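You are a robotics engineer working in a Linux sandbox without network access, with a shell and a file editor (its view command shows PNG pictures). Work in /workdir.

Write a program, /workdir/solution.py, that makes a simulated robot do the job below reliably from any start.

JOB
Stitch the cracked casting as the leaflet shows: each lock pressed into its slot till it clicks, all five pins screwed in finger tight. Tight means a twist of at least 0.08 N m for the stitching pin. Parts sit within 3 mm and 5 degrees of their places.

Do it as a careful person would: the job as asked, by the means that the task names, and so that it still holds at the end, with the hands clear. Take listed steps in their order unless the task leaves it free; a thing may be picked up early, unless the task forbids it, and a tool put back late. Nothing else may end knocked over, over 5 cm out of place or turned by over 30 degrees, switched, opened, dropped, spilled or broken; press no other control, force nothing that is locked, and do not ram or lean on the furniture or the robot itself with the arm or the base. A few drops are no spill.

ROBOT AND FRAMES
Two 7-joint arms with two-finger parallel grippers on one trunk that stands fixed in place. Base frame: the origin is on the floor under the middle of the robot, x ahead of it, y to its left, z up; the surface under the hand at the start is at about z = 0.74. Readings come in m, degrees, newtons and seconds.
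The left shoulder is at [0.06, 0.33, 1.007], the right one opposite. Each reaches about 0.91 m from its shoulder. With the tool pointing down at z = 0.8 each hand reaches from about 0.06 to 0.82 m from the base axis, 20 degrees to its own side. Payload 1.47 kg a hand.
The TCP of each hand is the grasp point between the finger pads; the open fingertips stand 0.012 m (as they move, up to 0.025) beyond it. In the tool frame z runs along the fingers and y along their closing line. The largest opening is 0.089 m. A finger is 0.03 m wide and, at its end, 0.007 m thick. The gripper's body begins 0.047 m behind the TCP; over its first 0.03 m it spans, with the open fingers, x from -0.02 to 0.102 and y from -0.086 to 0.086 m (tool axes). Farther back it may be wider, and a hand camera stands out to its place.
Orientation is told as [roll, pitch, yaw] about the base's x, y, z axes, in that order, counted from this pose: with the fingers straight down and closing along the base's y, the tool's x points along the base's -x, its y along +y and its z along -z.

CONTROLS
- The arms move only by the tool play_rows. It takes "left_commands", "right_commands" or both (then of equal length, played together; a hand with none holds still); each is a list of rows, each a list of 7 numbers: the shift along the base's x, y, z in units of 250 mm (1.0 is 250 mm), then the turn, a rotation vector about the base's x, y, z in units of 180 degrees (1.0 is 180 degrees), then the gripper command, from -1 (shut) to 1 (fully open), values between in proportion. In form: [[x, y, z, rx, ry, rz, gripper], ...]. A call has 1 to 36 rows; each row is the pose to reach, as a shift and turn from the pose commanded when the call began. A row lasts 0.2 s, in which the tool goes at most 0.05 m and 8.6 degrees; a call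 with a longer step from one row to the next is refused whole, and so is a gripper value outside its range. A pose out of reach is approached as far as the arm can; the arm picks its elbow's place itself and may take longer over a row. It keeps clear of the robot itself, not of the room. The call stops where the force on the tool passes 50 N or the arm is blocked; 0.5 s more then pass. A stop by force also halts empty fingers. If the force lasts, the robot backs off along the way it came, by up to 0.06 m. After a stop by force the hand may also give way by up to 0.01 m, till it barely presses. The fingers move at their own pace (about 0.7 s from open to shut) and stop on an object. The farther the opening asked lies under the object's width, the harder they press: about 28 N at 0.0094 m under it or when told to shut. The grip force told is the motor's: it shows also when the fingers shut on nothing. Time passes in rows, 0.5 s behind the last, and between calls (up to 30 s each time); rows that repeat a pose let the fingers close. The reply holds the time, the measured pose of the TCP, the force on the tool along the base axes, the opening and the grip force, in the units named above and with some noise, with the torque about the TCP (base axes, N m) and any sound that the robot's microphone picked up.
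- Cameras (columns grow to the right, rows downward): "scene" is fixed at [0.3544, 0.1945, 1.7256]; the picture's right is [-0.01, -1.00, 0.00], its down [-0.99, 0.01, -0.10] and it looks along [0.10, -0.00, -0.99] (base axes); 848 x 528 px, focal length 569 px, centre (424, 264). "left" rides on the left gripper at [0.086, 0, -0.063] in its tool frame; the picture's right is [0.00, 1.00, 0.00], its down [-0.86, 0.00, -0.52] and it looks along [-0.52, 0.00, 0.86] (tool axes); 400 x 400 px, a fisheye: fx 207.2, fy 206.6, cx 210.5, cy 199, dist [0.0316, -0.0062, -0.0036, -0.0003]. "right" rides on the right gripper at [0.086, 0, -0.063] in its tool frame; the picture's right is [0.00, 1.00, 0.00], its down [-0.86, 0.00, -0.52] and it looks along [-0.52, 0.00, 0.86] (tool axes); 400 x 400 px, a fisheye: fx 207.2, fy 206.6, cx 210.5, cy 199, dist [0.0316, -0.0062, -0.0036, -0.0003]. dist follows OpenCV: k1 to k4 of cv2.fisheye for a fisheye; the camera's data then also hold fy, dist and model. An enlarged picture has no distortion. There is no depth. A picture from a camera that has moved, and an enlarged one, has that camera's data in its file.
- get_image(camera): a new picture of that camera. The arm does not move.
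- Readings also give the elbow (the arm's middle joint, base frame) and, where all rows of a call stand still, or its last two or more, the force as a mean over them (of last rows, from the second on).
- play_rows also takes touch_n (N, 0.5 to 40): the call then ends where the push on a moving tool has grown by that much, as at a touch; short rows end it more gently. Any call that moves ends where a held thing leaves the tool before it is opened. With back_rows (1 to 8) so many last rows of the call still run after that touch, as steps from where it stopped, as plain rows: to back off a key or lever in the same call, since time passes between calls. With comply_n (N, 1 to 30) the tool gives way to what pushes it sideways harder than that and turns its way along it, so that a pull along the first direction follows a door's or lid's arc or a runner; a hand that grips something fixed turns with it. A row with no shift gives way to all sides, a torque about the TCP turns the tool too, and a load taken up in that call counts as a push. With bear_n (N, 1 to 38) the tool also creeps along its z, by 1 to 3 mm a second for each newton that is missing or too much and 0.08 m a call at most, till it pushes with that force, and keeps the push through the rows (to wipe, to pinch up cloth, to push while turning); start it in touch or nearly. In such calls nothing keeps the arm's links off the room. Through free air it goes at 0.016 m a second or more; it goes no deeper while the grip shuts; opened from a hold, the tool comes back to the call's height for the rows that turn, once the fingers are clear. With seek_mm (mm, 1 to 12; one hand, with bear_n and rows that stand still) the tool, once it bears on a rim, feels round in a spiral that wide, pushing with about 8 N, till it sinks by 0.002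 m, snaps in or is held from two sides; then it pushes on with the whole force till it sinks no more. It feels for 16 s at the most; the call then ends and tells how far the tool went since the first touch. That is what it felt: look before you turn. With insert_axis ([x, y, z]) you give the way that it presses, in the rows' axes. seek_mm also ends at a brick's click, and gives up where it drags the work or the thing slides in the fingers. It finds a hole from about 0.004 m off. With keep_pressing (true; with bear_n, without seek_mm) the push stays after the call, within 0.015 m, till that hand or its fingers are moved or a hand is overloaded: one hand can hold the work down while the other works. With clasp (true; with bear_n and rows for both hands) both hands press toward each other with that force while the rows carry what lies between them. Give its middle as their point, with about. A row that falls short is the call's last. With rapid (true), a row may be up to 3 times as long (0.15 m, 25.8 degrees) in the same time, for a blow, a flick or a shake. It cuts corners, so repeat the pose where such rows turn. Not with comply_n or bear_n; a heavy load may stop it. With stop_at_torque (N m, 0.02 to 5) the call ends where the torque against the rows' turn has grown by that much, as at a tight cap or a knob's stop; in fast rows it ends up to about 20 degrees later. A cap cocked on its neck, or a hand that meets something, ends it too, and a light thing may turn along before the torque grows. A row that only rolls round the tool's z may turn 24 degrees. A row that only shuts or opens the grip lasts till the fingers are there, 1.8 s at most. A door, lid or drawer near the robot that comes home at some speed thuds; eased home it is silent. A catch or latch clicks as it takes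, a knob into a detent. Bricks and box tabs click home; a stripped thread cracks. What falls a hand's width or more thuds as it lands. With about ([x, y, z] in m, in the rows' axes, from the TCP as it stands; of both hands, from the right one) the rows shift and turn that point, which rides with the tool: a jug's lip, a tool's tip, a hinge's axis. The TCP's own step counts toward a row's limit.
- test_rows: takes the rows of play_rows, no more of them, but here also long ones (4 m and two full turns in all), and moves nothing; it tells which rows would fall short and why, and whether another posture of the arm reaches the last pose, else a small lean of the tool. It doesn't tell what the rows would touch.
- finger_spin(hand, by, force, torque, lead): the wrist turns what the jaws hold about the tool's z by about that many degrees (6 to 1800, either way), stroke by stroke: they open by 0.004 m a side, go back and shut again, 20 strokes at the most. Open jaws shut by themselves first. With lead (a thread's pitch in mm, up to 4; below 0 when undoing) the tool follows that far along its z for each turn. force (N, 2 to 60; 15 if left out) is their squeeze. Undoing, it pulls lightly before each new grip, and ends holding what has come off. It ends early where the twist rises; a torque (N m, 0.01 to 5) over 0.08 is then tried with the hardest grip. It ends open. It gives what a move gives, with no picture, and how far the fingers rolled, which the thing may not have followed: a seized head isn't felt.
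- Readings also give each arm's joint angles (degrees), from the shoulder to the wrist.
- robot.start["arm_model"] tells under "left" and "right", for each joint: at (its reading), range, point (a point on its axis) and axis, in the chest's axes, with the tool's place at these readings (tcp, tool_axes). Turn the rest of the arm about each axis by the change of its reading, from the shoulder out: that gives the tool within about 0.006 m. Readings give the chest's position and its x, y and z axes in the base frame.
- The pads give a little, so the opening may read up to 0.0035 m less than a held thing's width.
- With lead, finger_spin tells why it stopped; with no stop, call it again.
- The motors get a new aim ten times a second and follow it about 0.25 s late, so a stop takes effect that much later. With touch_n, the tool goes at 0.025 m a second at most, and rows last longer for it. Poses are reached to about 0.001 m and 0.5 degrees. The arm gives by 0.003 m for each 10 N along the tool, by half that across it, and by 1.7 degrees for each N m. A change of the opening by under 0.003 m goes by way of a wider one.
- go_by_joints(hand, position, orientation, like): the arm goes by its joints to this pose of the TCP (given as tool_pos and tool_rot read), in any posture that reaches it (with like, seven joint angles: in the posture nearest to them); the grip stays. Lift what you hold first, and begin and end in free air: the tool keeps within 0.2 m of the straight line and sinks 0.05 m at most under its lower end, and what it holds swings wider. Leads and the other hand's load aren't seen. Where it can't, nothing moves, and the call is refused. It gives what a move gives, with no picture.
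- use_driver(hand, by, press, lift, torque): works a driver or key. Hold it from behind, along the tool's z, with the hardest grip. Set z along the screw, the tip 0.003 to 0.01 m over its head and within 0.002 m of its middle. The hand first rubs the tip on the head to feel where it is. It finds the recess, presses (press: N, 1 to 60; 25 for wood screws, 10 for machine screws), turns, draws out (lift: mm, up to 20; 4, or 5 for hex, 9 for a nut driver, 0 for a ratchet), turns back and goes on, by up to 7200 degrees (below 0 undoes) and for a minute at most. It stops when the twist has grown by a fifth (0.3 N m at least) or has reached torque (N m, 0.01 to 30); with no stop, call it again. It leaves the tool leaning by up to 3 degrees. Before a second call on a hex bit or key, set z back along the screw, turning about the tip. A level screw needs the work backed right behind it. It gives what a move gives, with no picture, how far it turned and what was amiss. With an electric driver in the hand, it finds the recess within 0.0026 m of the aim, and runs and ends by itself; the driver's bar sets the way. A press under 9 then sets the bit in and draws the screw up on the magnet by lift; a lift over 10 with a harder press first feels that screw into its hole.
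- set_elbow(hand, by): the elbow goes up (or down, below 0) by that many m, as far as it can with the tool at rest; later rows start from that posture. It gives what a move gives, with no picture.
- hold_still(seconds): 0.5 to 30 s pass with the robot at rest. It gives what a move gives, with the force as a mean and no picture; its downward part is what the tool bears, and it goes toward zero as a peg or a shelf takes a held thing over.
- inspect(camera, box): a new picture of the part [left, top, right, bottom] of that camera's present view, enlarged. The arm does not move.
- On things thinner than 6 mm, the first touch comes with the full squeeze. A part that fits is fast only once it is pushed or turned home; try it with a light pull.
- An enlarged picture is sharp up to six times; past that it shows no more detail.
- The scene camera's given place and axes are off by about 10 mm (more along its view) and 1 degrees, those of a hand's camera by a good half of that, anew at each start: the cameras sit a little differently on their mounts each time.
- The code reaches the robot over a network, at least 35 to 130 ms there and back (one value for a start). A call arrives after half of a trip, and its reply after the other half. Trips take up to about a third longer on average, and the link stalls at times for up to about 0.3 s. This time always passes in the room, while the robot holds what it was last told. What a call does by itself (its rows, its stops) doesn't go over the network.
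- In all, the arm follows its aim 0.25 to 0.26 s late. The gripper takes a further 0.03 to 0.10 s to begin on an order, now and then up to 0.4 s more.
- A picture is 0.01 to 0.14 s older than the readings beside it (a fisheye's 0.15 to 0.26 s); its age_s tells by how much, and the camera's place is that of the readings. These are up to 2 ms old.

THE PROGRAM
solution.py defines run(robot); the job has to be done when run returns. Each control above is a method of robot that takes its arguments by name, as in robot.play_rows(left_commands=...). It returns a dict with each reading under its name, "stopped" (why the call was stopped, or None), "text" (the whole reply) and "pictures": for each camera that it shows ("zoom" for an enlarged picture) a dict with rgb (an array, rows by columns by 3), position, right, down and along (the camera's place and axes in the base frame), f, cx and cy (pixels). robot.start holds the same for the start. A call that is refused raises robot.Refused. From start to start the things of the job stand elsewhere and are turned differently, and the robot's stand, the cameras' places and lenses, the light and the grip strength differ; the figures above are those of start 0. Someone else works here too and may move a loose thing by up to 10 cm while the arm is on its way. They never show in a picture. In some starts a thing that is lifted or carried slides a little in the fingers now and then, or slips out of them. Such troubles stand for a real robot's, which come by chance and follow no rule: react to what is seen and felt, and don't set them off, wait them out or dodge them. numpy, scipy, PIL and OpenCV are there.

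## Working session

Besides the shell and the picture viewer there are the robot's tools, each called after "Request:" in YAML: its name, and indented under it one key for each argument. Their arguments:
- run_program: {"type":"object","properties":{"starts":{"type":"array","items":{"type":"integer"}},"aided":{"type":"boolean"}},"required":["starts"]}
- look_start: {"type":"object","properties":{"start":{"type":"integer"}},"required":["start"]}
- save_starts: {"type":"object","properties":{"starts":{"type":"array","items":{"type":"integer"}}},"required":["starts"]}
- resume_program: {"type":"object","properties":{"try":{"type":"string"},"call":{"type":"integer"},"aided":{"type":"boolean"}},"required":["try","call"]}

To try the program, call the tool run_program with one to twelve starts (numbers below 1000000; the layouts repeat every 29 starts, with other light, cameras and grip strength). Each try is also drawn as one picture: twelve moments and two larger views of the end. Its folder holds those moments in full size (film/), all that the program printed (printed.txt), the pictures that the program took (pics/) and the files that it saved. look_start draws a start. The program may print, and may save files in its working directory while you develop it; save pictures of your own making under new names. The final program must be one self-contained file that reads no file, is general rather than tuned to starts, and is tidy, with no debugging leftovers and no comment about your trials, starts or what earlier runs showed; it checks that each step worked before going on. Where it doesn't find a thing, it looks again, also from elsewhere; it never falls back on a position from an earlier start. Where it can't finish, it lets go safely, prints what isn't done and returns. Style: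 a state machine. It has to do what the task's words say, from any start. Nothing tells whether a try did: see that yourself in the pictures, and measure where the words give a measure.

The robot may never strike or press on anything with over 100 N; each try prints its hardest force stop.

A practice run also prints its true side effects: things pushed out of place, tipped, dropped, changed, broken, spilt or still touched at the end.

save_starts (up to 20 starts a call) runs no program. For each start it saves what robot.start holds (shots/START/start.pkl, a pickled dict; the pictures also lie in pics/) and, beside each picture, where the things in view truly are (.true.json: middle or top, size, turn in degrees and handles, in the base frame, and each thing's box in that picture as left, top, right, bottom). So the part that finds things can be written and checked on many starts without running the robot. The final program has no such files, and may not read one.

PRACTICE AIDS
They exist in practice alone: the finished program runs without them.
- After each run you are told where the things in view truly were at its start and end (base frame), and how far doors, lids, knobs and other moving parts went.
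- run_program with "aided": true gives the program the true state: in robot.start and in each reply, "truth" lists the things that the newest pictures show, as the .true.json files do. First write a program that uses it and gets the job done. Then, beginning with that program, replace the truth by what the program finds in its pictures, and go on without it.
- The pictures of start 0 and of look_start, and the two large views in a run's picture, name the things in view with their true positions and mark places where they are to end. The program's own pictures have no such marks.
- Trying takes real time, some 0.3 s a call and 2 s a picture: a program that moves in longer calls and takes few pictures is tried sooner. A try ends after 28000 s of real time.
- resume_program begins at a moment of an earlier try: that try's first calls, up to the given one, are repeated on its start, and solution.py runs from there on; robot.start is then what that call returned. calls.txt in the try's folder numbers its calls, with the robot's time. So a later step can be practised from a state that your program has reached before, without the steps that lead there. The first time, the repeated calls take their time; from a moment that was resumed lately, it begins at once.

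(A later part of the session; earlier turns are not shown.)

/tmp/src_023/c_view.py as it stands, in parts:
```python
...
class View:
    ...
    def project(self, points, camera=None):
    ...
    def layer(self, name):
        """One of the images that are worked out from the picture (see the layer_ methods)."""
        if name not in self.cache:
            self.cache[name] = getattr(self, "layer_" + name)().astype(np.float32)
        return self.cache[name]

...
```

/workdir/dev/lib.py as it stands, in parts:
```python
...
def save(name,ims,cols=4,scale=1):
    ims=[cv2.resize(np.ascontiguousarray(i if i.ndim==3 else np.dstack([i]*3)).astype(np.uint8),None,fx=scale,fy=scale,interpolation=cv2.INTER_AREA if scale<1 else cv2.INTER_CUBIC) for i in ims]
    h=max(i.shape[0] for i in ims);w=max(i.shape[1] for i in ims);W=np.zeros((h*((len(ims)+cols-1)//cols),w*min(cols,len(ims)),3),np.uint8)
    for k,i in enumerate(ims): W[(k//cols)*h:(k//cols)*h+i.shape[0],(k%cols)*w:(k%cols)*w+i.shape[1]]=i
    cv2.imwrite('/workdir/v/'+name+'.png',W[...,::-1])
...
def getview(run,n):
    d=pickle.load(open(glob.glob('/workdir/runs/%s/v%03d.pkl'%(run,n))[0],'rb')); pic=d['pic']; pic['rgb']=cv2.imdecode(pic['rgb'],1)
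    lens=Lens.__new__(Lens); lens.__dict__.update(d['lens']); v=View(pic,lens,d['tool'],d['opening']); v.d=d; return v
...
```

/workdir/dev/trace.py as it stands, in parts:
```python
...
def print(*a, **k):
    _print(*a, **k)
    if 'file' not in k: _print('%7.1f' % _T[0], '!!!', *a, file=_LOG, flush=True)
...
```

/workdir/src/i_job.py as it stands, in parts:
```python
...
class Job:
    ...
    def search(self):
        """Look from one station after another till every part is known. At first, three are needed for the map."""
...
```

Request:
run_program:
  starts: [1,3,5,6,8,9,11,13,14,18]
  aided: true

```text
start 1: the program ran to its end; ended at 658 s after 433 calls; force stops 0; side effects: none; picture: runs/027_start1/film.png
truly, at the start (base frame, m): medium stitching lock middle [0.659, 0.564, 0.748], turned -76.0 degrees; long stitching lock middle [0.61, 0.409, 0.748], turned 37.0 degrees; long stitching lock middle [0.764, 0.345, 0.748], turned -173.0 degrees; medium stitching lock middle [0.592, 0.492, 0.748], turned 84.0 degrees; short stitching lock middle [0.519, 0.373, 0.748], turned -81.0 degrees; short stitching lock middle [0.475, 0.318, 0.748], turned 113.0 degrees; stitching pin middle [0.523, 0.245, 0.759], turned 68.0 degrees; stitching pin middle [0.765, -0.059, 0.759], turned -83.0 degrees; stitching pin middle [0.527, 0.135, 0.759], turned 99.0 degrees; stitching pin middle [0.749, 0.113, 0.759], turned 156.0 degrees; stitching pin middle [0.51, -0.055, 0.759], turned -27.0 degrees; brass wire wheel middle [0.477, -0.197, 0.747], turned -56.0 degrees; pin rack middle [0.642, -0.015, 0.749], turned -90.0 degrees; cracked casting middle [0.632, 0.22, 0.753], turned -90.0 degrees; brass wire wheel middle [0.582, -0.197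, 0.747], turned -39.0 degrees
truly, at the end (base frame, m): medium stitching lock middle [0.659, 0.564, 0.748], turned -76.0 degrees; long stitching lock middle [0.634, -0.061, 0.76], turned 89.0 degrees; long stitching lock middle [0.63, 0.241, 0.765], turned 90.0 degrees; medium stitching lock middle [0.592, 0.492, 0.748], turned 84.0 degrees; short stitching lock middle [0.519, 0.373, 0.748], turned -81.0 degrees; short stitching lock middle [0.475, 0.318, 0.748], turned 113.0 degrees; stitching pin middle [0.523, 0.245, 0.759], turned 68.0 degrees; stitching pin middle [0.765, -0.059, 0.759], turned -83.0 degrees; stitching pin middle [0.527, 0.135, 0.759], turned 99.0 degrees; stitching pin middle [0.749, 0.113, 0.759], turned 156.0 degrees; stitching pin middle [0.51, -0.055, 0.759], turned -27.0 degrees; steel wire wheel middle [0.477, -0.385, 0.747], turned -73.0 degrees; brush head gearbox middle [0.55, -0.535, 0.81], turned -90.0 degrees; spacer collar middle [0.447, -0.67, 0.747], turned -90.0 degrees; spacer collar middle [0.512, -0.67, 0.747], turned -21.0 degrees; spacer collar middle [0.447, -0.73, 0.747], turned -67.0 degrees
PICK: staged fall b 0
PICK: staged fall d 1
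Not done: long lock 1, medium lock 1, medium lock 2, short lock 1, short lock 2, pin 1, pin 2, pin 3, pin 4, pin 5

start 3: the program ran to its end; ended at 1548 s after 833 calls; force stops 0; side effects: none; picture: runs/027_start3/film.png
truly, at the start (base frame, m): medium stitching lock middle [0.525, 0.029, 0.748], turned 170.0 degrees; long stitching lock middle [0.726, 0.305, 0.748], turned -47.0 degrees; long stitching lock middle [0.466, 0.095, 0.748], turned 139.0 degrees; medium stitching lock middle [0.475, 0.275, 0.748], turned 74.0 degrees; short stitching lock middle [0.631, 0.354, 0.748], turned -1.0 degrees; short stitching lock middle [0.445, 0.39, 0.748], turned 11.0 degrees; stitching pin middle [0.792, -0.221, 0.759], turned -50.0 degrees; stitching pin middle [0.514, -0.026, 0.759], turned -59.0 degrees; stitching pin middle [0.442, -0.244, 0.759], turned 45.0 degrees; stitching pin middle [0.735, 0.128, 0.759], turned -129.0 degrees; stitching pin middle [0.554, -0.24, 0.759], turned 51.0 degrees; brass wire wheel middle [0.477, -0.347, 0.747], turned -56.0 degrees; cracked casting middle [0.632, 0.07, 0.753], turned -90.0 degrees; pin rack middle [0.642, -0.165, 0.749], turned -90.0 degrees; brass wire wheel middle [0.582, -0.347, 0.747], turned -39.0 degrees; red nylon wheel middle [0.477, -0.441, 0.747], turned -22.0 degrees
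truly, at the end (base frame, m): medium stitching lock middle [0.643, 0.049, 0.765], turned -90.0 degrees; long stitching lock middle [0.628, 0.133, 0.765], turned -90.0 degrees; long stitching lock middle [0.63, 0.091, 0.765], turned 90.0 degrees; medium stitching lock middle [0.621, 0.175, 0.765], turned 90.0 degrees; short stitching lock middle [0.636, -0.035, 0.765], turned -90.0 degrees; short stitching lock middle [0.638, 0.007, 0.765], turned -90.0 degrees; stitching pin middle [0.636, -0.014, 0.771], turned 31.0 degrees; stitching pin middle [0.637, 0.07, 0.771], turned 90.0 degrees; stitching pin middle [0.642, 0.028, 0.771], turned 91.0 degrees; stitching pin middle [0.625, 0.154, 0.771], turned -131.0 degrees; stitching pin middle [0.628, 0.112, 0.772], turned -139.0 degrees; steel wire wheel middle [0.477, -0.535, 0.747], turned -73.0 degrees; red nylon wheel middle [0.477, -0.441, 0.747], turned -22.0 degrees; wooden caddy middle [0.417, 0.675, 0.762], turned -90.0 degrees; brass wire wheel middle [0.477, -0.347, 0.747], turned -56.0 degrees; red nylon wheel middle [0.582, -0.535, 0.747], turned -5.0 degrees
PICK: staged fall c 6
PICK: staged fall c 7
PICK: staged fall b 8
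PICK: staged fall d 9
PICK: the fingers shut to 0 mm, not on the pin
PICK: staged fall b 10
REGRIP: pin 3 does not show in its seat
REGRIP: pin 3 does not show in its seat
EXAMINE: the pin is not where it was
All six locks are pressed in and all five pins are tight.

start 5: the program ran to its end; ended at 1247 s after 671 calls; force stops 0; side effects: none; picture: runs/027_start5/film.png
truly, at the start (base frame, m): medium stitching lock middle [0.475, 0.387, 0.748], turned -48.0 degrees; long stitching lock middle [0.71, 0.315, 0.748], turned 152.0 degrees; long stitching lock middle [0.623, 0.272, 0.748], turned -81.0 degrees; medium stitching lock middle [0.569, 0.311, 0.748], turned -105.0 degrees; short stitching lock middle [0.6, 0.374, 0.748], turned -22.0 degrees; short stitching lock middle [0.475, 0.249, 0.748], turned 178.0 degrees; stitching pin middle [0.759, -0.176, 0.759], turned -2.0 degrees; stitching pin middle [0.812, -0.245, 0.759], turned 156.0 degrees; stitching pin middle [0.53, -0.174, 0.759], turned 2.0 degrees; stitching pin middle [0.474, -0.107, 0.759], turned -74.0 degrees; stitching pin middle [0.763, -0.143, 0.759], turned 144.0 degrees; brush head gearbox middle [0.55, -0.685, 0.81], turned -90.0 degrees; steel wire wheel middle [0.477, -0.535, 0.747], turned -73.0 degrees; red nylon wheel middle [0.582, -0.535, 0.747], turned -5.0 degrees; red nylon wheel middle [0.477, -0.441, 0.747], turned -22.0 degrees; spacer collar middle [0.512, -0.82, 0.747], turned -21.0 degrees
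truly, at the end (base frame, m): medium stitching lock middle [0.643, 0.049, 0.765], turned -90.0 degrees; long stitching lock middle [0.63, 0.091, 0.765], turned -90.0 degrees; long stitching lock middle [0.628, 0.133, 0.765], turned -90.0 degrees; medium stitching lock middle [0.621, 0.175, 0.765], turned -90.0 degrees; short stitching lock middle [0.636, -0.035, 0.765], turned -90.0 degrees; short stitching lock middle [0.638, 0.007, 0.765], turned 90.0 degrees; stitching pin middle [0.759, -0.176, 0.759], turned -2.0 degrees; stitching pin middle [0.812, -0.245, 0.759], turned 156.0 degrees; stitching pin middle [0.53, -0.174, 0.759], turned 2.0 degrees; stitching pin middle [0.474, -0.107, 0.759], turned -74.0 degrees; stitching pin middle [0.763, -0.143, 0.759], turned 144.0 degrees; steel wire wheel middle [0.477, -0.535, 0.747], turned -73.0 degrees; red nylon wheel middle [0.477, -0.441, 0.747], turned -22.0 degrees; wooden caddy middle [0.417, 0.675, 0.762], turned -90.0 degrees; brass wire wheel middle [0.477, -0.347, 0.747], turned -56.0 degrees; red nylon wheel middle [0.582, -0.535, 0.747], turned -5.0 degrees
PICK: staged fall c 0
PICK: staged fall b 1
VERIFY: long lock 1 is not fast yet, -1.4 mm over its place
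PICK: staged fall b 2
PICK: staged fall c 3
PICK: staged fall b 4
PICK: staged fall b 5
Not done: pin 1, pin 2, pin 3, pin 4, pin 5

start 6: the program ran to its end; ended at 1594 s after 850 calls; force stops 0; side effects: none; picture: runs/027_start6/film.png
truly, at the start (base frame, m): medium stitching lock middle [0.668, 0.464, 0.748], turned 54.0 degrees; long stitching lock middle [0.556, 0.355, 0.748], turned 34.0 degrees; long stitching lock middle [0.427, 0.061, 0.748], turned 158.0 degrees; medium stitching lock middle [0.539, 0.438, 0.748], turned 155.0 degrees; short stitching lock middle [0.448, 0.16, 0.748], turned -128.0 degrees; short stitching lock middle [0.672, 0.305, 0.748], turned -178.0 degrees; stitching pin middle [0.542, -0.205, 0.759], turned -76.0 degrees; stitching pin middle [0.609, -0.206, 0.759], turned 45.0 degrees; stitching pin middle [0.771, -0.173, 0.759], turned 156.0 degrees; stitching pin middle [0.704, -0.062, 0.759], turned 79.0 degrees; stitching pin middle [0.393, -0.095, 0.759], turned 92.0 degrees; cracked casting middle [0.582, 0.12, 0.753], turned -90.0 degrees; pin rack middle [0.592, -0.115, 0.749], turned -90.0 degrees; brass wire wheel middle [0.427, -0.297, 0.747], turned -56.0 degrees; brass wire wheel middle [0.532, -0.297, 0.747], turned -39.0 degrees; red nylon wheel middle [0.427, -0.391, 0.747], turned -22.0 degrees
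truly, at the end (base frame, m): medium stitching lock middle [0.571, 0.225, 0.765], turned 90.0 degrees; long stitching lock middle [0.58, 0.141, 0.765], turned -90.0 degrees; long stitching lock middle [0.578, 0.183, 0.765], turned 90.0 degrees; medium stitching lock middle [0.593, 0.099, 0.765], turned 90.0 degrees; short stitching lock middle [0.588, 0.057, 0.765], turned -90.0 degrees; short stitching lock middle [0.586, 0.015, 0.765], turned 90.0 degrees; stitching pin middle [0.587, 0.12, 0.771], turned 149.0 degrees; stitching pin middle [0.578, 0.162, 0.771], turned -30.0 degrees; stitching pin middle [0.586, 0.036, 0.771], turned 169.0 degrees; stitching pin middle [0.575, 0.204, 0.771], turned 90.0 degrees; stitching pin middle [0.592, 0.078, 0.771], turned 128.0 degrees; steel wire wheel middle [0.427, -0.485, 0.747], turned -73.0 degrees; red nylon wheel middle [0.427, -0.391, 0.747], turned -22.0 degrees; brush head gearbox middle [0.5, -0.635, 0.81], turned -90.0 degrees; red nylon wheel middle [0.532, -0.485, 0.747], turned -5.0 degrees; wooden caddy middle [0.367, 0.725, 0.762], turned -90.0 degrees
PICK: the fingers shut to 0 mm, not on the medium lock
PICK: staged fall a 6
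PICK: staged fall c 7
PICK: staged fall c 8
PICK: staged fall c 9
PICK: the fingers shut to 0 mm, not on the pin
INSERT: the pin stopped 1.1 mm deep
INSERT: the pin stopped 0.5 mm deep
INSERT: the pin stopped -12.7 mm deep
PICK: staged fall c 10
All six locks are pressed in and all five pins are tight.

start 8: the program ran to its end; ended at 877 s after 476 calls; force stops 0; side effects: none; picture: runs/027_start8/film.png
truly, at the start (base frame, m): medium stitching lock middle [0.457, 0.139, 0.748], turned 51.0 degrees; long stitching lock middle [0.416, 0.416, 0.748], turned -15.0 degrees; long stitching lock middle [0.638, 0.495, 0.748], turned 96.0 degrees; medium stitching lock middle [0.463, 0.251, 0.748], turned 47.0 degrees; short stitching lock middle [0.568, 0.335, 0.748], turned -74.0 degrees; short stitching lock middle [0.624, 0.366, 0.748], turned -168.0 degrees; stitching pin middle [0.636, 0.01, 0.759], turned -49.0 degrees; stitching pin middle [0.632, -0.149, 0.759], turned 153.0 degrees; stitching pin middle [0.391, 0.145, 0.759], turned 158.0 degrees; stitching pin middle [0.683, 0.09, 0.759], turned 79.0 degrees; stitching pin middle [0.382, -0.002, 0.759], turned -3.0 degrees; pin rack middle [0.592, -0.065, 0.749], turned -90.0 degrees; cracked casting middle [0.582, 0.17, 0.753], turned -90.0 degrees; brass wire wheel middle [0.427, -0.247, 0.747], turned -56.0 degrees; brass wire wheel middle [0.532, -0.247, 0.747], turned -39.0 degrees; red nylon wheel middle [0.427, -0.341, 0.747], turned -22.0 degrees
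truly, at the end (base frame, m): medium stitching lock middle [0.593, 0.149, 0.765], turned -90.0 degrees; long stitching lock middle [0.58, 0.191, 0.765], turned -90.0 degrees; long stitching lock middle [0.578, 0.233, 0.765], turned -90.0 degrees; medium stitching lock middle [0.571, 0.275, 0.765], turned 90.0 degrees; short stitching lock middle [0.588, 0.107, 0.765], turned 90.0 degrees; short stitching lock middle [0.586, 0.065, 0.765], turned 90.0 degrees; stitching pin middle [0.636, 0.01, 0.759], turned -49.0 degrees; stitching pin middle [0.632, -0.149, 0.759], turned 153.0 degrees; stitching pin middle [0.391, 0.145, 0.759], turned 158.0 degrees; stitching pin middle [0.683, 0.09, 0.759], turned 79.0 degrees; stitching pin middle [0.382, -0.002, 0.759], turned -3.0 degrees; steel wire wheel middle [0.427, -0.435, 0.747], turned -73.0 degrees; brush head gearbox middle [0.5, -0.585, 0.81], turned -90.0 degrees; red nylon wheel middle [0.427, -0.341, 0.747], turned -22.0 degrees; red nylon wheel middle [0.532, -0.435, 0.747], turned -5.0 degrees; spacer collar middle [0.397, -0.72, 0.747], turned -90.0 degrees
PICK: staged fall b 0
PICK: staged fall b 1
PICK: staged fall b 2
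PICK: staged fall c 3
PICK: staged fall b 4
PICK: the left hand cannot rise
Not done: pin 1, pin 2, pin 3, pin 4, pin 5

start 9: the program ran to its end; ended at 1318 s after 741 calls; force stops 0; side effects: none; picture: runs/027_start9/film.png
truly, at the start (base frame, m): medium stitching lock middle [0.497, 0.227, 0.748], turned 150.0 degrees; long stitching lock middle [0.789, 0.406, 0.748], turned 173.0 degrees; long stitching lock middle [0.642, 0.402, 0.748], turned 94.0 degrees; medium stitching lock middle [0.859, 0.379, 0.748], turned -97.0 degrees; short stitching lock middle [0.726, 0.371, 0.748], turned 146.0 degrees; short stitching lock middle [0.591, 0.482, 0.748], turned -101.0 degrees; stitching pin middle [0.562, 0.071, 0.759], turned 120.0 degrees; stitching pin middle [0.806, 0.094, 0.759], turned 153.0 degrees; stitching pin middle [0.583, 0.133, 0.759], turned -141.0 degrees; stitching pin middle [0.6, -0.098, 0.76], turned -57.0 degrees; stitching pin middle [0.528, 0.114, 0.759], turned 165.0 degrees; brass wire wheel middle [0.527, -0.297, 0.747], turned -56.0 degrees; pin rack middle [0.691, -0.119, 0.749], turned -92.0 degrees
truly, at the end (base frame, m): medium stitching lock middle [0.693, 0.099, 0.765], turned 90.0 degrees; long stitching lock middle [0.68, 0.141, 0.765], turned 90.0 degrees; long stitching lock middle [0.678, 0.183, 0.765], turned 90.0 degrees; medium stitching lock middle [0.671, 0.225, 0.765], turned -90.0 degrees; short stitching lock middle [0.686, 0.015, 0.765], turned 89.0 degrees; short stitching lock middle [0.688, 0.057, 0.765], turned -90.0 degrees; stitching pin middle [0.675, 0.204, 0.771], turned 151.0 degrees; stitching pin middle [0.686, 0.036, 0.771], turned 110.0 degrees; stitching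 pin middle [0.687, 0.12, 0.771], turned 159.0 degrees; stitching pin middle [0.678, 0.162, 0.771], turned -26.0 degrees; stitching pin middle [0.692, 0.078, 0.771], turned 92.0 degrees; steel wire wheel middle [0.527, -0.485, 0.747], turned -73.0 degrees; red nylon wheel middle [0.527, -0.391, 0.747], turned -22.0 degrees; wooden caddy middle [0.467, 0.725, 0.762], turned -90.0 degrees; brass wire wheel middle [0.527, -0.297, 0.747], turned -56.0 degrees; brush head gearbox middle [0.6, -0.635, 0.81], turned -90.0 degrees
PICK: staged fall c 6
PICK: staged fall c 7
PICK: staged fall b 8
PICK: staged fall b 9
PICK: staged fall c 10
All six locks are pressed in and all five pins are tight.

start 11: the program ran to its end; ended at 2168 s after 1111 calls; force stops 0; side effects: none; picture: runs/027_start11/film.png
truly, at the start (base frame, m): medium stitching lock middle [0.736, 0.349, 0.748], turned 26.0 degrees; long stitching lock middle [0.84, 0.475, 0.748], turned 87.0 degrees; long stitching lock middle [0.653, 0.42, 0.748], turned -89.0 degrees; medium stitching lock middle [0.506, 0.296, 0.748], turned -151.0 degrees; short stitching lock middle [0.62, 0.345, 0.748], turned -142.0 degrees; short stitching lock middle [0.472, 0.429, 0.748], turned 6.0 degrees; stitching pin middle [0.654, -0.042, 0.759], turned 73.0 degrees; stitching pin middle [0.482, -0.098, 0.759], turned 15.0 degrees; stitching pin middle [0.45, -0.087, 0.759], turned 172.0 degrees; stitching pin middle [0.749, 0.214, 0.759], turned -50.0 degrees; stitching pin middle [0.508, -0.163, 0.759], turned 64.0 degrees; pin rack middle [0.642, -0.115, 0.749], turned -90.0 degrees; brass wire wheel middle [0.477, -0.297, 0.747], turned -56.0 degrees; brass wire wheel middle [0.582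, -0.297, 0.747], turned -39.0 degrees; cracked casting middle [0.632, 0.12, 0.753], turned -90.0 degrees; red nylon wheel middle [0.477, -0.391, 0.747], turned -22.0 degrees
truly, at the end (base frame, m): medium stitching lock middle [0.621, 0.225, 0.765], turned -90.0 degrees; long stitching lock middle [0.63, 0.141, 0.765], turned 90.0 degrees; long stitching lock middle [0.628, 0.183, 0.765], turned -90.0 degrees; medium stitching lock middle [0.643, 0.099, 0.765], turned 90.0 degrees; short stitching lock middle [0.638, 0.057, 0.765], turned -90.0 degrees; short stitching lock middle [0.636, 0.015, 0.765], turned -90.0 degrees; stitching pin middle [0.636, 0.036, 0.771], turned 21.0 degrees; stitching pin middle [0.625, 0.204, 0.771], turned 48.0 degrees; stitching pin middle [0.637, 0.12, 0.771], turned 30.0 degrees; stitching pin middle [0.628, 0.162, 0.771], turned -49.0 degrees; stitching pin middle [0.642, 0.078, 0.771], turned 9.0 degrees; steel wire wheel middle [0.477, -0.485, 0.747], turned -73.0 degrees; red nylon wheel middle [0.477, -0.391, 0.747], turned -22.0 degrees; wooden caddy middle [0.417, 0.725, 0.762], turned -90.0 degrees; brush head gearbox middle [0.55, -0.635, 0.81], turned -90.0 degrees; brass wire wheel middle [0.477, -0.297, 0.747], turned -56.0 degrees
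PICK: the fingers shut to 0 mm, not on the long lock
PICK: the short lock has slipped out
PICK: the short lock has slipped out
PICK: staged fall a 6
PICK: the pin has slipped out
PICK: staged fall c 7
EXAMINE: the pin is not where it was
PICK: the fingers shut to 15 mm, not on the pin
PICK: the fingers shut to 15 mm, not on the pin
PICK: staged fall d 8
REGRIP: pin 5 does not show in its seat
REGRIP: pin 5 does not show in its seat
ALIGN: the casting is not where it was
PICK: staged fall d 9
INSERT: the pin stopped 2.0 mm deep
INSERT: the pin stopped 1.6 mm deep
INSERT: the pin stopped 1.5 mm deep
INSERT: the pin stopped 0.8 mm deep
PICK: the pin has slipped out
PICK: staged fall b 10
All six locks are pressed in and all five pins are tight.

start 13: the program ran to its end; ended at 2054 s after 1171 calls; force stops 0; side effects: none; picture: runs/027_start13/film.png
truly, at the start (base frame, m): medium stitching lock middle [0.379, 0.294, 0.748], turned -80.0 degrees; long stitching lock middle [0.49, 0.343, 0.748], turned -70.0 degrees; long stitching lock middle [0.526, 0.477, 0.748], turned 49.0 degrees; medium stitching lock middle [0.351, 0.146, 0.748], turned -86.0 degrees; short stitching lock middle [0.619, 0.354, 0.748], turned -48.0 degrees; short stitching lock middle [0.637, 0.051, 0.748], turned -173.0 degrees; stitching pin middle [0.398, 0.075, 0.759], turned 104.0 degrees; stitching pin middle [0.376, -0.126, 0.759], turned 9.0 degrees; stitching pin middle [0.409, 0.143, 0.759], turned 146.0 degrees; stitching pin middle [0.412, 0.192, 0.759], turned 94.0 degrees; stitching pin middle [0.349, -0.071, 0.759], turned -164.0 degrees; pin rack middle [0.542, -0.065, 0.749], turned -90.0 degrees; cracked casting middle [0.532, 0.17, 0.753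], turned -90.0 degrees; brass wire wheel middle [0.482, -0.247, 0.747], turned -39.0 degrees; brass wire wheel middle [0.377, -0.247, 0.747], turned -56.0 degrees; steel wire wheel middle [0.482, -0.341, 0.747], turned -90.0 degrees
truly, at the end (base frame, m): medium stitching lock middle [0.543, 0.149, 0.765], turned -90.0 degrees; long stitching lock middle [0.527, 0.233, 0.765], turned -90.0 degrees; long stitching lock middle [0.529, 0.191, 0.765], turned -90.0 degrees; medium stitching lock middle [0.52, 0.275, 0.765], turned -90.0 degrees; short stitching lock middle [0.536, 0.065, 0.765], turned -90.0 degrees; short stitching lock middle [0.538, 0.107, 0.765], turned -90.0 degrees; stitching pin middle [0.527, 0.212, 0.771], turned 130.0 degrees; stitching pin middle [0.536, 0.086, 0.771], turned -89.0 degrees; stitching pin middle [0.536, 0.17, 0.771], turned 161.0 degrees; stitching pin middle [0.542, 0.128, 0.771], turned -31.0 degrees; stitching pin middle [0.524, 0.254, 0.771], turned -110.0 degrees; steel wire wheel middle [0.377, -0.435, 0.747], turned -73.0 degrees; brush head gearbox middle [0.45, -0.585, 0.81], turned -90.0 degrees; red nylon wheel middle [0.377, -0.341, 0.747], turned -22.0 degrees; red nylon wheel middle [0.482, -0.435, 0.747], turned -5.0 degrees; steel wire wheel middle [0.482, -0.341, 0.747], turned -90.0 degrees
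PICK: staged fall c 6
PICK: staged fall b 7
PICK: staged fall c 8
PICK: staged fall c 9
EXAMINE: the pin here is not to be taken now
EXAMINE: the pin is not where it was
EXAMINE: the pin is not where it was
EXAMINE: the pin is not where it was
PICK: the fingers shut to 32 mm, not on the pin
EXAMINE: the pin is not where it was
EXAMINE: the pin is not where it was
PICK: the fingers shut to 12 mm, not on the pin
PICK: staged fall b 10
INSERT: the pin stopped 1.9 mm deep
INSERT: the pin stopped 0.8 mm deep
INSERT: the pin stopped 0.5 mm deep
INSERT: the pin stopped 0.4 mm deep
All six locks are pressed in and all five pins are tight.

start 14: the program ran to its end; ended at 1530 s after 826 calls; force stops 0; side effects: none; picture: runs/027_start14/film.png
truly, at the start (base frame, m): medium stitching lock middle [0.687, 0.32, 0.748], turned -138.0 degrees; long stitching lock middle [0.652, 0.402, 0.748], turned 112.0 degrees; long stitching lock middle [0.762, 0.434, 0.748], turned 117.0 degrees; medium stitching lock middle [0.48, 0.14, 0.748], turned 43.0 degrees; short stitching lock middle [0.551, 0.256, 0.748], turned -126.0 degrees; short stitching lock middle [0.523, 0.425, 0.748], turned 32.0 degrees; stitching pin middle [0.504, -0.15, 0.759], turned -127.0 degrees; stitching pin middle [0.826, -0.172, 0.759], turned -98.0 degrees; stitching pin middle [0.688, -0.254, 0.759], turned 103.0 degrees; stitching pin middle [0.648, -0.25, 0.759], turned 69.0 degrees; stitching pin middle [0.45, -0.198, 0.759], turned -54.0 degrees; steel wire wheel middle [0.477, -0.535, 0.747], turned -73.0 degrees; red nylon wheel middle [0.477, -0.441, 0.747], turned -22.0 degrees; brush head gearbox middle [0.55, -0.685, 0.81], turned -90.0 degrees; red nylon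 wheel middle [0.582, -0.535, 0.747], turned -5.0 degrees; steel wire wheel middle [0.582, -0.441, 0.747], turned -90.0 degrees
truly, at the end (base frame, m): medium stitching lock middle [0.643, 0.049, 0.765], turned 90.0 degrees; long stitching lock middle [0.63, 0.091, 0.765], turned 90.0 degrees; long stitching lock middle [0.628, 0.133, 0.765], turned 90.0 degrees; medium stitching lock middle [0.621, 0.175, 0.765], turned 89.0 degrees; short stitching lock middle [0.636, -0.035, 0.765], turned 90.0 degrees; short stitching lock middle [0.638, 0.007, 0.765], turned -90.0 degrees; stitching pin middle [0.504, -0.15, 0.759], turned -127.0 degrees; stitching pin middle [0.826, -0.172, 0.759], turned -98.0 degrees; stitching pin middle [0.688, -0.254, 0.759], turned 103.0 degrees; stitching pin middle [0.648, -0.25, 0.759], turned 69.0 degrees; stitching pin middle [0.45, -0.198, 0.759], turned -54.0 degrees; steel wire wheel middle [0.477, -0.535, 0.747], turned -73.0 degrees; red nylon wheel middle [0.477, -0.441, 0.747], turned -22.0 degrees; wooden caddy middle [0.417, 0.675, 0.762], turned -90.0 degrees; brass wire wheel middle [0.477, -0.347, 0.747], turned -56.0 degrees; red nylon wheel middle [0.582, -0.535, 0.747], turned -5.0 degrees
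PICK: staged fall c 0
PICK: staged fall b 1
CARRY: the left hand did not arrive (out of reach)
PICK: staged fall b 2
PICK: staged fall b 3
PICK: staged fall b 4
CARRY: the short lock has slipped out
PICK: staged fall b 5
Not done: pin 1, pin 2, pin 3, pin 4, pin 5

start 18: the program ran to its end; ended at 1123 s after 584 calls; force stops 0; side effects: none; picture: runs/027_start18/film.png
truly, at the start (base frame, m): medium stitching lock middle [0.606, 0.363, 0.748], turned 8.0 degrees; long stitching lock middle [0.494, 0.349, 0.748], turned -90.0 degrees; long stitching lock middle [0.45, 0.465, 0.748], turned -120.0 degrees; medium stitching lock middle [0.551, 0.435, 0.748], turned -20.0 degrees; short stitching lock middle [0.627, 0.494, 0.748], turned 100.0 degrees; short stitching lock middle [0.675, 0.288, 0.748], turned -1.0 degrees; stitching pin middle [0.388, 0.109, 0.759], turned -107.0 degrees; stitching pin middle [0.39, 0.143, 0.759], turned 134.0 degrees; stitching pin middle [0.713, 0.089, 0.759], turned 137.0 degrees; stitching pin middle [0.426, 0.02, 0.759], turned -122.0 degrees; stitching pin middle [0.605, 0.007, 0.759], turned -102.0 degrees; pin rack middle [0.592, -0.065, 0.749], turned -90.0 degrees; cracked casting middle [0.582, 0.17, 0.753], turned -90.0 degrees; wooden caddy middle [0.367, 0.775, 0.762], turned -90.0 degrees; brass wire wheel middle [0.427, -0.247, 0.747], turned -56.0 degrees; brass wire wheel middle [0.532, -0.247, 0.747], turned -39.0 degrees
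truly, at the end (base frame, m): medium stitching lock middle [0.571, 0.275, 0.765], turned -90.0 degrees; long stitching lock middle [0.578, 0.233, 0.765], turned -90.0 degrees; long stitching lock middle [0.58, 0.191, 0.765], turned 90.0 degrees; medium stitching lock middle [0.593, 0.149, 0.765], turned -90.0 degrees; short stitching lock middle [0.586, 0.065, 0.765], turned 90.0 degrees; short stitching lock middle [0.588, 0.107, 0.765], turned 89.0 degrees; stitching pin middle [0.388, 0.109, 0.759], turned -107.0 degrees; stitching pin middle [0.39, 0.143, 0.759], turned 134.0 degrees; stitching pin middle [0.713, 0.089, 0.759], turned 137.0 degrees; stitching pin middle [0.426, 0.02, 0.759], turned -122.0 degrees; stitching pin middle [0.605, 0.007, 0.76], turned -102.0 degrees; steel wire wheel middle [0.427, -0.435, 0.747], turned -73.0 degrees; brush head gearbox middle [0.5, -0.585, 0.81], turned -90.0 degrees; red nylon wheel middle [0.427, -0.341, 0.747], turned -22.0 degrees; red nylon wheel middle [0.532, -0.435, 0.747], turned -5.0 degrees; spacer collar middle [0.397, -0.72, 0.747], turned -90.0 degrees
PICK: staged fall b 0
PICK: staged fall b 1
PICK: the fingers shut to 0 mm, not on the medium lock
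PICK: staged fall c 2
PICK: the fingers shut to 0 mm, not on the medium lock
PICK: staged fall b 3
CARRY: the medium lock has slipped out
PICK: staged fall c 4
PICK: staged fall b 5
Not done: pin 1, pin 2, pin 3, pin 4, pin 5
```

```bash
cd /workdir; python3 dev/brief.py '027_start[13]' | sed -E 's/ held\([^)]*\)//g' | cut -c1-330; grep plan_drag runs/027*/log.txt | cut -c1-200; grep -h -c DRAG runs/027*/log.txt | tr '\n' ' '
```

```text
##### 027_start1
 MAKE_ROOM FIND_CASTING CALIBRATE SEARCH
  87 c66 l [l long c1.9 p0 b0] <<PICK: staged fall b 0>> RECOVER SEARCH
 122 c87 l [l long c9.4 p0 b10] snap
 164 c112 l [l long tilt-90.0 c35.9 p0 b0] <<PICK: staged fall d 1>> RECOVER SEARCH CALIBRATE SEARCH
 443 c294 r SEARCH
 535 c354 r SEARCH
 653 c431 r LEAVE <<Not done: long lock 1, medium lock 1, medium lock 2, short lock 1, short lock 2, pin 1, pin 2, pin 3, pin 4, pin 5>> end   658.2 
##### 027_start3
 MAKE_ROOM FIND_CASTING CALIBRATE SEARCH
  86 c67 l [l long c2.1 p0 b0] SEEK snap
 132 c92 l [l long c2.3 p0 b0] snap
 164 c115 l [l medium c1.4 p0 b0] snap
 194 c139 l [l medium c2.0 p0 b0] snap
 230 c164 l [l short c2.1 p0 b0] snap
 264 c186 l [l short c2.1 p0 b0] snap
 298 c210 l [l pin c3.6 p0 b0] <<PICK: staged fall c 6>> RECOVER SEARCH
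 324 c227 l [l pin c5.1 p0 b0]
 434 c282 l [l pin c3.8 p0 b0] <<PICK: staged fall c 7>> RECOVER SEARCH
 461 c304 l [l pin c7.0 p12 b0]
 503 c325 l REGRIP
 592 c366 l CALIBRATE
 638 c393 r [r pin c7.1 p12 b0] <<PICK: staged fall b 8>> RECOVER SEARCH
 675 c410 r [r pin tilt90.0 c12.9 p45 b0]
 749 c435 r REGRIP
 846 c480 r [r pin tilt90.0 c44.3 p0 b-0] <<PICK: staged fall d 9>> RECOVER SEARCH
 901 c507 r [r pin tilt90.0 c52.4 p24 b-10] SET_DOWN SEARCH
 960 c535 r [r pin tilt90.0 c12.9 p45 b0] <<PICK: the fingers shut to 0 mm, not on the pin>> RECOVER SEARCH
1013 c557 r [r pin tilt90.0 c12.8 p45 b-0]
1070 c585 r REGRIP
1174 c631 r [r pin tilt90.0 c57.5 p0 b0] <<PICK: staged fall b 10>> RECOVER SEARCH
1213 c658 r [r pin tilt90.0 c13.8 p45 b0]
1293 c693 r REGRIP <<REGRIP: pin 3 does not show in its seat>> RECOVER
1296 c697 r REGRIP <<REGRIP: pin 3 does not show in its seat>> RECOVER SEARCH
1309 c712 r [r pin tilt90.0 c47.8 p-24 b-0] <<EXAMINE: the pin is not where it was>> RECOVER SEARCH
1335 c730 r [r pin tilt90.0 c48.7 p24 b0] SET_DOWN SEARCH
1392 c761 r [r pin tilt90.0 c13.9 p45 b-0]
1446 c786 r REGRIP LEAVE <<All six locks are pressed in and all five pins are tight.>> end  1548.3 
runs/027_start11/log.txt: 1933.9    plan_drag (82, ('-0.0', '(0.6553 0.2394 0.8015|180.0 0.0 -0.0)', array([0.   , 0.045, 0.   ]))) 1.6s
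runs/027_start13/log.txt:  929.6    plan_drag (47, ('-2.1', '(0.5578 0.2085 0.8015|180.0 0.0 -0.0)', array([0.039, 0.022, 0.   ]))) 1.7s
runs/027_start13/log.txt: 1244.4    plan_drag (79, ('-0.3', '(0.5756 0.1118 0.8015|180.0 0.0 -30.0)', array([0.045, 0.   , 0.   ]))) 1.7s
runs/027_start13/log.txt: 1314.8    plan_drag (131, ('-4.9', '(0.6090 0.1310 0.7755|180.0 0.0 -60.0)', array([0.023, 0.039, 0.   ]))) 1.5s
runs/027_start13/log.txt: 1503.2    plan_drag (47, ('-0.1', '(0.5631 0.2120 0.8015|180.0 0.0 30.0)', array([0.045, 0.   , 0.   ]))) 4.9s
runs/027_start13/log.txt: 1651.3    plan_drag (33, ('-0.4', '(0.5550 0.2153 0.8015|180.0 0.0 -150.0)', array([0.045, 0.   , 0.   ]))) 5.5s
runs/027_start14/log.txt:  792.8    plan_drag (167, ('-0.4', '(0.6885 0.0764 0.8015|180.0 0.0 -30.0)', array([-0.   , -0.045,  0.   ]))) 1.6s
runs/027_start14/log.txt:  932.7    plan_drag (174, None) 3.0s
runs/027_start14/log.txt:  937.8    plan_drag (207, ('0.2', '(0.7146 0.0918 0.7755|180.0 0.0 -150.0)', array([0.023, 0.039, 0.   ]))) 1.1s
runs/027_start9/log.txt: 1067.3    plan_drag (117, ('4.1', '(0.7351 0.0445 0.8041|180.0 -20.0 -30.0)', array([0.039, 0.022, 0.   ]))) 1.0s
runs/027_start9/log.txt: 1142.4    plan_drag (87, ('5.6', '(0.7330 0.0477 0.8041|180.0 -20.0 -0.0)', array([0.039, 0.022, 0.   ]))) 1.1s
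0 1 5 3 0 0 0 0 0 2 
```

```bash
cd /workdir; grep -A5 finge runs/027_start3/log.txt | grep -E "finge |locate_seated" | sed -E 's/\{[^}]*\}//' | cut -c1-330; echo; awk '/staged fall d 1/{p=1} p' runs/027_start1/log.txt | grep -E "look|locate|==" | cut -c1-190 | head -40
```

```text
  429.8    277 l finge   [0.6238, 0.154, 0.8041] [0.0, -0.4, -162.4] w 0.0201 F [-0.2, -0.3, -0.3] Mz 0.01 j7 34/35 ['fingers rolled: 2.0', 'strokes: 2', 'stopped: the twist at the wrist rose to the torque asked for']
  587.5    361 l finge   [0.628, 0.1121, 0.8041] [0.2, -0.6, 130.3] w 0.0199 F [-0.1, 0.4, 0.7] Mz -0.01 j7 -21/-29 ['fingers rolled: 155.0', 'strokes: 3', 'stopped: the twist at the wrist rose to the torque asked for']
  842.9    476 r finge   [0.636, -0.0139, 0.8024] [0.1, -0.1, -119.7] w 0.02 F [-1.3, 0.0, 0.0] Mz 0.01 j7 17/31 ['fingers rolled: 2.0', 'strokes: 2', 'stopped: the twist at the wrist rose to the torque asked for']
 1171.1    627 r finge   [0.6418, 0.0276, 0.8033] [-0.2, -0.1, -120.0] w 0.02 F [-0.2, -0.2, -0.9] Mz 0.01 j7 4/28 ['fingers rolled: 2.0', 'strokes: 2', 'stopped: the twist at the wrist rose to the torque asked for']
 1538.8    825 r finge   [0.6369, 0.0701, 0.8029] [-0.1, 0.1, 118.9] w 0.0201 F [0.7, -0.8, -1.1] Mz -0.03 j7 -117/-96 ['fingers rolled: 2.0', 'strokes: 2', 'stopped: the twist at the wrist rose to the torque asked for']

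  205.8 == RECOVER left call 133 done 1
  206.8 == SEARCH left call 134 done 1
  209.8    look 37 call 138 None
  218.2    look 38 call 143 None
  218.2    look 39 call 144 [ 0.637 -0.137  0.755]
  218.2    locate ('long lock (0.6190 -0.1465 0.7450|90.0 0.0 -0.0) like 1.00 sup 0.15', 'TRUE long s err [-15.  -85.5 -15. ] yaw 89.0 tilt 107') 0.5s
  218.2    look 40 call 145 [ 0.619 -0.146  0.745]
  218.2    locate ('long lock (0.6277 -0.1671 0.7450|90.0 0.0 48.6) like 0.98 sup 0.05', 'TRUE long s err [  -6.3 -106.1  -15. ] yaw 89.0 tilt 107') 0.5s
  225.0    look 41 call 150 None
  233.5    look 42 call 154 None
  239.8    look 43 call 159 None
  245.7    look 44 call 164 None
  249.4    look 45 call 168 None
  257.6    look 46 call 173 None
  266.0    look 47 call 178 None
  273.2    look 48 call 182 None
  273.2    look 49 call 183 [ 0.576 -0.137  0.755]
  273.2    locate ('long lock (0.5626 -0.1467 0.7450|90.0 0.0 -179.9) like 1.00 sup 0.20', 'TRUE stitch err [ 52.6 -91.7 -14. ] yaw -27.0 tilt 0') 0.5s
  273.2    look 50 call 184 [ 0.563 -0.147  0.745]
  273.2    locate ('long lock (0.5628 -0.1467 0.7450|90.0 0.0 -179.8) like 1.00 sup 0.19', 'TRUE stitch err [ 52.8 -91.7 -14. ] yaw -27.0 tilt 0') 0.4s
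  282.9 == CALIBRATE right call 186 done 1
  289.0    look 51 call 190 [0.632 0.17  0.766]
  294.5    look 52 call 195 [0.632 0.16  0.766]
  298.0    look 53 call 199 [0.632 0.22  0.766]
  301.7    look 54 call 203 [0.632 0.22  0.766]
  305.3    look 55 call 208 [0.632 0.28  0.766]
  310.4    look 56 call 212 [0.632 0.27  0.766]
  310.4 == SEARCH right call 212 done 1
  322.2    look 57 call 217 None
  322.2    look 58 call 218 [ 0.628 -0.136  0.755]
  322.2    locate ('long lock (0.6233 -0.1467 0.7450|90.0 0.0 -0.0) like 1.00 sup 0.12', 'TRUE long s err [-10.7 -85.7 -15. ] yaw 89.0 tilt 107') 0.4s
  322.2    look 59 call 219 [ 0.623 -0.147  0.745]
  322.2    locate ('long lock (0.6300 -0.1469 0.7450|90.0 0.0 0.1) like 1.00 sup 0.11', 'TRUE long s err [ -4.  -85.9 -15. ] yaw 89.0 tilt 107') 0.6s
  332.4    look 60 call 223 None
  332.4    look 61 call 224 [ 0.657 -0.136  0.755]
  332.4    locate ('long lock (0.6404 -0.1463 0.7450|90.0 0.0 -0.3) like 1.00 sup 0.17', 'TRUE long s err [  6.4 -85.3 -15. ] yaw 89.0 tilt 107') 0.5s
  332.4    look 62 call 225 [ 0.64  -0.146  0.745]
  332.4    locate ('long lock (0.6370 -0.1539 0.7450|90.0 0.0 13.2) like 1.00 sup 0.02', 'TRUE long s err [  3.  -92.9 -15. ] yaw 89.0 tilt 107') 0.5s
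  349.1    look 63 call 232 None
  358.7    look 64 call 236 None
```

```bash
cd /workdir; awk '$1>=503 && $1<=593' runs/027_start3/log.txt | grep -vE "hold_|look" | sed -E "s/stopped in row ([0-9]+) \(left hand\): //; s/the commanded pose now.*//" | cut -c1-220 | tail -34; cat > dev/t42.py <<'E'
from lib import *
ims=[]
for n in (37,38,48):
    v=getview('027_start1',n); c=v.project(np.array([0.634,-0.061,0.76])).astype(int)
    sl=(slice(max(c[1]-60,0),c[1]+60),slice(max(c[0]-60,0),c[0]+60))
    ims+= [cv2.resize(v.picture['rgb'][sl],(360,360),interpolation=cv2.INTER_CUBIC)]
    ims+= [cv2.resize((127+127*v.layer('gold'))[sl],(360,360))]
save('r1',ims[::2]+ims[1::2],3)
E
cd dev; python3 t42.py
```

```text
  514.2 == SCREW left call 334 done 7
  517.4    335 l play_ 13 {'stop_at_torque': 0.06} [0.6276, 0.1125, 0.8107] [0.0, 0.1, -0.9] w 0.0131 F [-0.2, -2.9, -0.5] Mz 0.01 j7 -140/-160 
  518.9    336 l play_ 1  [0.6275, 0.1126, 0.812] [0.0, 0.1, -1.0] w 0.0237 F [0.0, 0.3, -0.9] Mz 0.0 j7 -140/-160 
  522.4    337 l play_ 15  [0.6289, 0.113, 0.8108] [0.3, 0.1, -60.9] w 0.0237 F [0.2, -0.4, 1.1] Mz 0.03 j7 134/140 
  523.4    338 l play_ 1  [0.6281, 0.1122, 0.8109] [0.0, 0.0, -60.9] w 0.0132 F [-2.6, -2.4, 0.8] Mz 0.0 j7 134/140 
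  526.6    339 l play_ 13 {'stop_at_torque': 0.06} [0.6281, 0.1123, 0.8096] [0.2, 0.0, -0.2] w 0.0128 F [-0.6, -2.2, -0.3] Mz 0.01 j7 -139/-159 
  527.6    340 l play_ 1  [0.6287, 0.1131, 0.8099] [0.2, 0.0, -0.1] w 0.0238 F [-0.4, -0.8, 0.5] Mz 0.01 j7 -139/-159 
  531.1    341 l play_ 15  [0.6276, 0.1115, 0.809] [-0.1, -0.1, -59.8] w 0.0238 F [0.3, 0.2, -0.7] Mz 0.02 j7 134/141 
  532.3    342 l play_ 1  [0.6283, 0.1114, 0.8096] [0.1, -0.2, -59.9] w 0.0132 F [2.4, 1.7, 0.2] Mz 0.02 j7 134/141 
  535.6    343 l play_ 13 {'stop_at_torque': 0.06} [0.6285, 0.1122, 0.8082] [0.0, -0.3, 0.9] w 0.0128 F [3.7, 1.9, 0.5] Mz -0.02 j7 -138/-158 
  536.6    344 l play_ 1  [0.6273, 0.1117, 0.8072] [0.2, 0.1, 0.8] w 0.0239 F [0.3, -0.1, 0.1] Mz 0.03 j7 -138/-158 
  540.2    345 l play_ 15  [0.6286, 0.1128, 0.8088] [-0.3, -0.3, -58.5] w 0.0239 F [-0.9, 0.1, 0.2] Mz 0.0 j7 135/142 
  541.2    346 l play_ 1  [0.6283, 0.1123, 0.8089] [-0.4, -0.3, -58.7] w 0.0132 F [-1.1, -2.0, 1.0] Mz 0.0 j7 135/142 
  544.5    347 l play_ 14 {'stop_at_torque': 0.06} [0.6279, 0.1122, 0.8079] [-0.2, -0.3, 1.1] w 0.0132 F [0.0, -0.6, -0.2] Mz 0.0 j7 -138/-158 
  545.5    348 l play_ 1  [0.628, 0.1123, 0.8079] [-0.2, -0.3, 1.1] w 0.0242 F [0.2, 0.4, 0.4] Mz 0.0 j7 -138/-158 
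  549.3    349 l play_ 15  [0.6289, 0.1128, 0.806] [0.0, 0.1, -58.8] w 0.0242 F [0.3, -0.4, -0.3] Mz -0.02 j7 135/142 
  550.4    350 l play_ 1  [0.6282, 0.1122, 0.8067] [-0.2, 0.1, -59.0] w 0.0131 F [-2.3, 0.0, 0.3] Mz 0.02 j7 135/142 
  553.8    351 l play_ 14 {'stop_at_torque': 0.06} [0.6281, 0.1123, 0.8053] [0.1, 0.3, 1.0] w 0.0129 F [-4.2, 0.3, 0.5] Mz 0.01 j7 -138/-158 
  554.8    352 l play_ 1  [0.6291, 0.1118, 0.8052] [0.1, 0.3, 1.0] w 0.0242 F [-0.5, 0.3, 0.5] Mz -0.01 j7 -138/-158 
  558.4    353 l play_ 15  [0.6279, 0.1127, 0.8058] [0.0, -0.2, -58.8] w 0.0242 F [0.4, -0.4, 0.1] Mz 0.01 j7 136/142 
  559.4    354 l play_ 1  [0.6277, 0.1127, 0.8064] [-0.1, -0.3, -58.7] w 0.0128 F [-0.7, 0.6, 0.1] Mz 0.02 j7 136/142 
  562.8    355 l play_ 14 {'stop_at_torque': 0.06} [0.6277, 0.1122, 0.8054] [-0.2, -0.1, 0.8] w 0.0128 F [1.0, -2.0, 0.4] Mz -0.04 j7 -138/-158 
  563.7    356 l play_ 1  [0.6272, 0.113, 0.8049] [-0.2, -0.1, 1.0] w 0.024 F [0.1, -0.6, -0.5] Mz 0.0 j7 -138/-158 
  567.3    357 l play_ 15  [0.6284, 0.1125, 0.8045] [-0.1, -0.2, -58.7] w 0.024 F [-0.2, -0.3, 0.4] Mz 0.0 j7 135/142 
  568.3    358 l play_ 1  [0.628, 0.112, 0.8045] [-0.1, -0.1, -58.8] w 0.013 F [-0.8, -1.0, 0.3] Mz 0.01 j7 135/142 
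  569.8    359 l play_ 14 {'stop_at_torque': 0.06} [0.6276, 0.1119, 0.8042] [0.0, -0.2, -128.0] w 0.013 F [-1.1, 0.5, 0.1] Mz 0.0 j7 72/73 ['the torque grew by the amount asked; the commanded pose is now the measured one
  570.8    360 l play_ 1  [0.6277, 0.1119, 0.8043] [0.0, -0.2, -128.0] w 0.0239 F [-0.8, 0.3, 0.2] Mz 0.02 j7 72/73 
  587.5    361 l finge  {'by': 360, 'lead': 1.5, 'torque': 0.15} [0.628, 0.1121, 0.8041] [0.2, -0.6, 130.3] w 0.0199 F [-0.1, 0.4, 0.7] Mz -0.01 j7 -21/-29 ['fingers rolled: 155.0', 'strokes: 3', 'stopped: the twist at t
  588.5    362 l play_ 1  [0.628, 0.1121, 0.8041] [0.2, -0.6, 130.3] w 0.0262 F [1.0, -0.7, -0.3] Mz -0.01 j7 -21/-29 
  589.6    363 l play_ 3  [0.628, 0.1128, 0.8587] [0.2, -0.5, 130.3] w 0.0262 F [-0.8, -0.8, 0.6] Mz 0.02 j7 -22/-29 
  589.6 == VERIFY left call 363 done 7
  591.8    refit_casting ([-0.23, -0.1, 0.0], np.float64(0.01)) 0.1s
  591.8    locate_seated ('pin (0.6277 0.1122 0.7835|0.0 0.0 12.1) like 0.43 sup 0.75', 'TRUE stitch err [-0.3  0.2 -0.3] yaw -139.0 tilt 0') 0.2s
  591.8 == CHOOSE left call 366 done 8
```

View /workdir/v/r1.png

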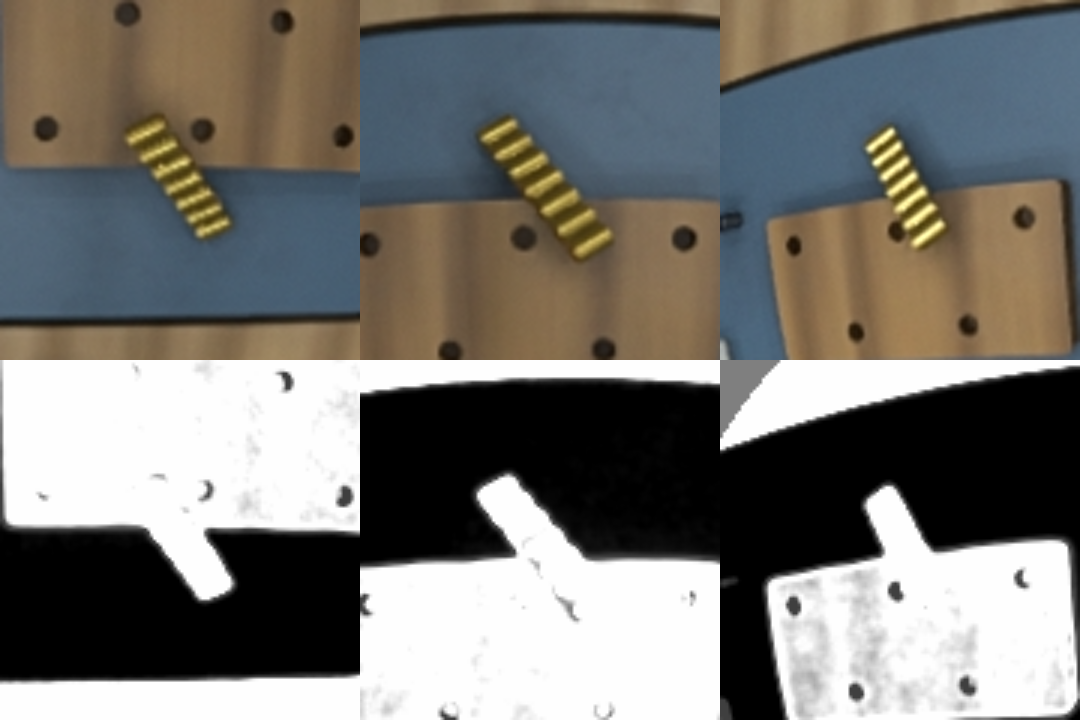

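```bash
cd /workdir; cat > dev/t43.py <<'E'
import glob,re
for f in sorted(glob.glob('/workdir/runs/027*/log.txt')):
    st=None; pre=None; fin=None
    for l in open(f):
        m=re.match(r'\s*([\d.]+) == (\w+)',l)
        if m: st=m[2]
        if ' finge ' in l: fin=re.search(r'rolled: (\S+?)\'',l)[1]
        if 'locate_seated' in l and "'pin" in l:
            m=re.search(r'pin \((\S+) (\S+) (\S+?)\|.*err \[(.*?)\] yaw (\S+)',l); z=float(m[3])-float(m[4].split()[2])/1000
            if st=='REGRIP': pre=(float(m[5]),z)
            if st=='VERIFY':
                print(f.split('/')[-2],'rolled',fin,'z %.4f seen %s'%(z,m[3]), pre and 'turn %4.0f from z %.4f'%((pre[0]-float(m[5])+180)%360-180,pre[1])); pre=None
E
python3 dev/t43.py
```

```text
027_start11 rolled 2.0 z 0.7828 seen 0.7831 None
027_start11 rolled 2.0 z 0.7827 seen 0.7831 None
027_start11 rolled 2.0 z 0.7828 seen 0.7829 turn    0 from z 0.7917
027_start11 rolled 2.0 z 0.7827 seen 0.7830 turn    0 from z 0.7918
027_start11 rolled 2.0 z 0.7828 seen 0.7831 turn    1 from z 0.7918
027_start13 rolled 2.0 z 0.7828 seen 0.7832 None
027_start13 rolled 2.0 z 0.7828 seen 0.7831 None
027_start13 rolled 2.0 z 0.7828 seen 0.7831 turn    0 from z 0.7928
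027_start13 rolled 2.0 z 0.7828 seen 0.7831 turn    0 from z 0.7917
027_start13 rolled 2.0 z 0.7828 seen 0.7831 turn    1 from z 0.7927
027_start3 rolled 2.0 z 0.7827 seen 0.7828 None
027_start3 rolled 155.0 z 0.7838 seen 0.7835 turn -151 from z 0.7918
027_start3 rolled 2.0 z 0.7828 seen 0.7825 turn    0 from z 0.7917
027_start3 rolled 2.0 z 0.7828 seen 0.7826 turn    0 from z 0.7917
027_start3 rolled 2.0 z 0.7827 seen 0.7825 turn   -1 from z 0.7918
027_start6 rolled 2.0 z 0.7827 seen 0.7827 turn    0 from z 0.7918
027_start6 rolled 2.0 z 0.7828 seen 0.7827 turn    0 from z 0.7917
027_start6 rolled 2.0 z 0.7827 seen 0.7826 turn    0 from z 0.7917
027_start6 rolled 2.0 z 0.7827 seen 0.7827 None
027_start6 rolled 2.0 z 0.7827 seen 0.7829 turn    0 from z 0.7917
027_start9 rolled 2.0 z 0.7827 seen 0.7830 None
027_start9 rolled 2.0 z 0.7827 seen 0.7830 None
027_start9 rolled 2.0 z 0.7827 seen 0.7830 turn   -1 from z 0.7917
027_start9 rolled 2.0 z 0.7828 seen 0.7831 turn   -1 from z 0.7918
027_start9 rolled 2.0 z 0.7827 seen 0.7830 turn    0 from z 0.7928
```

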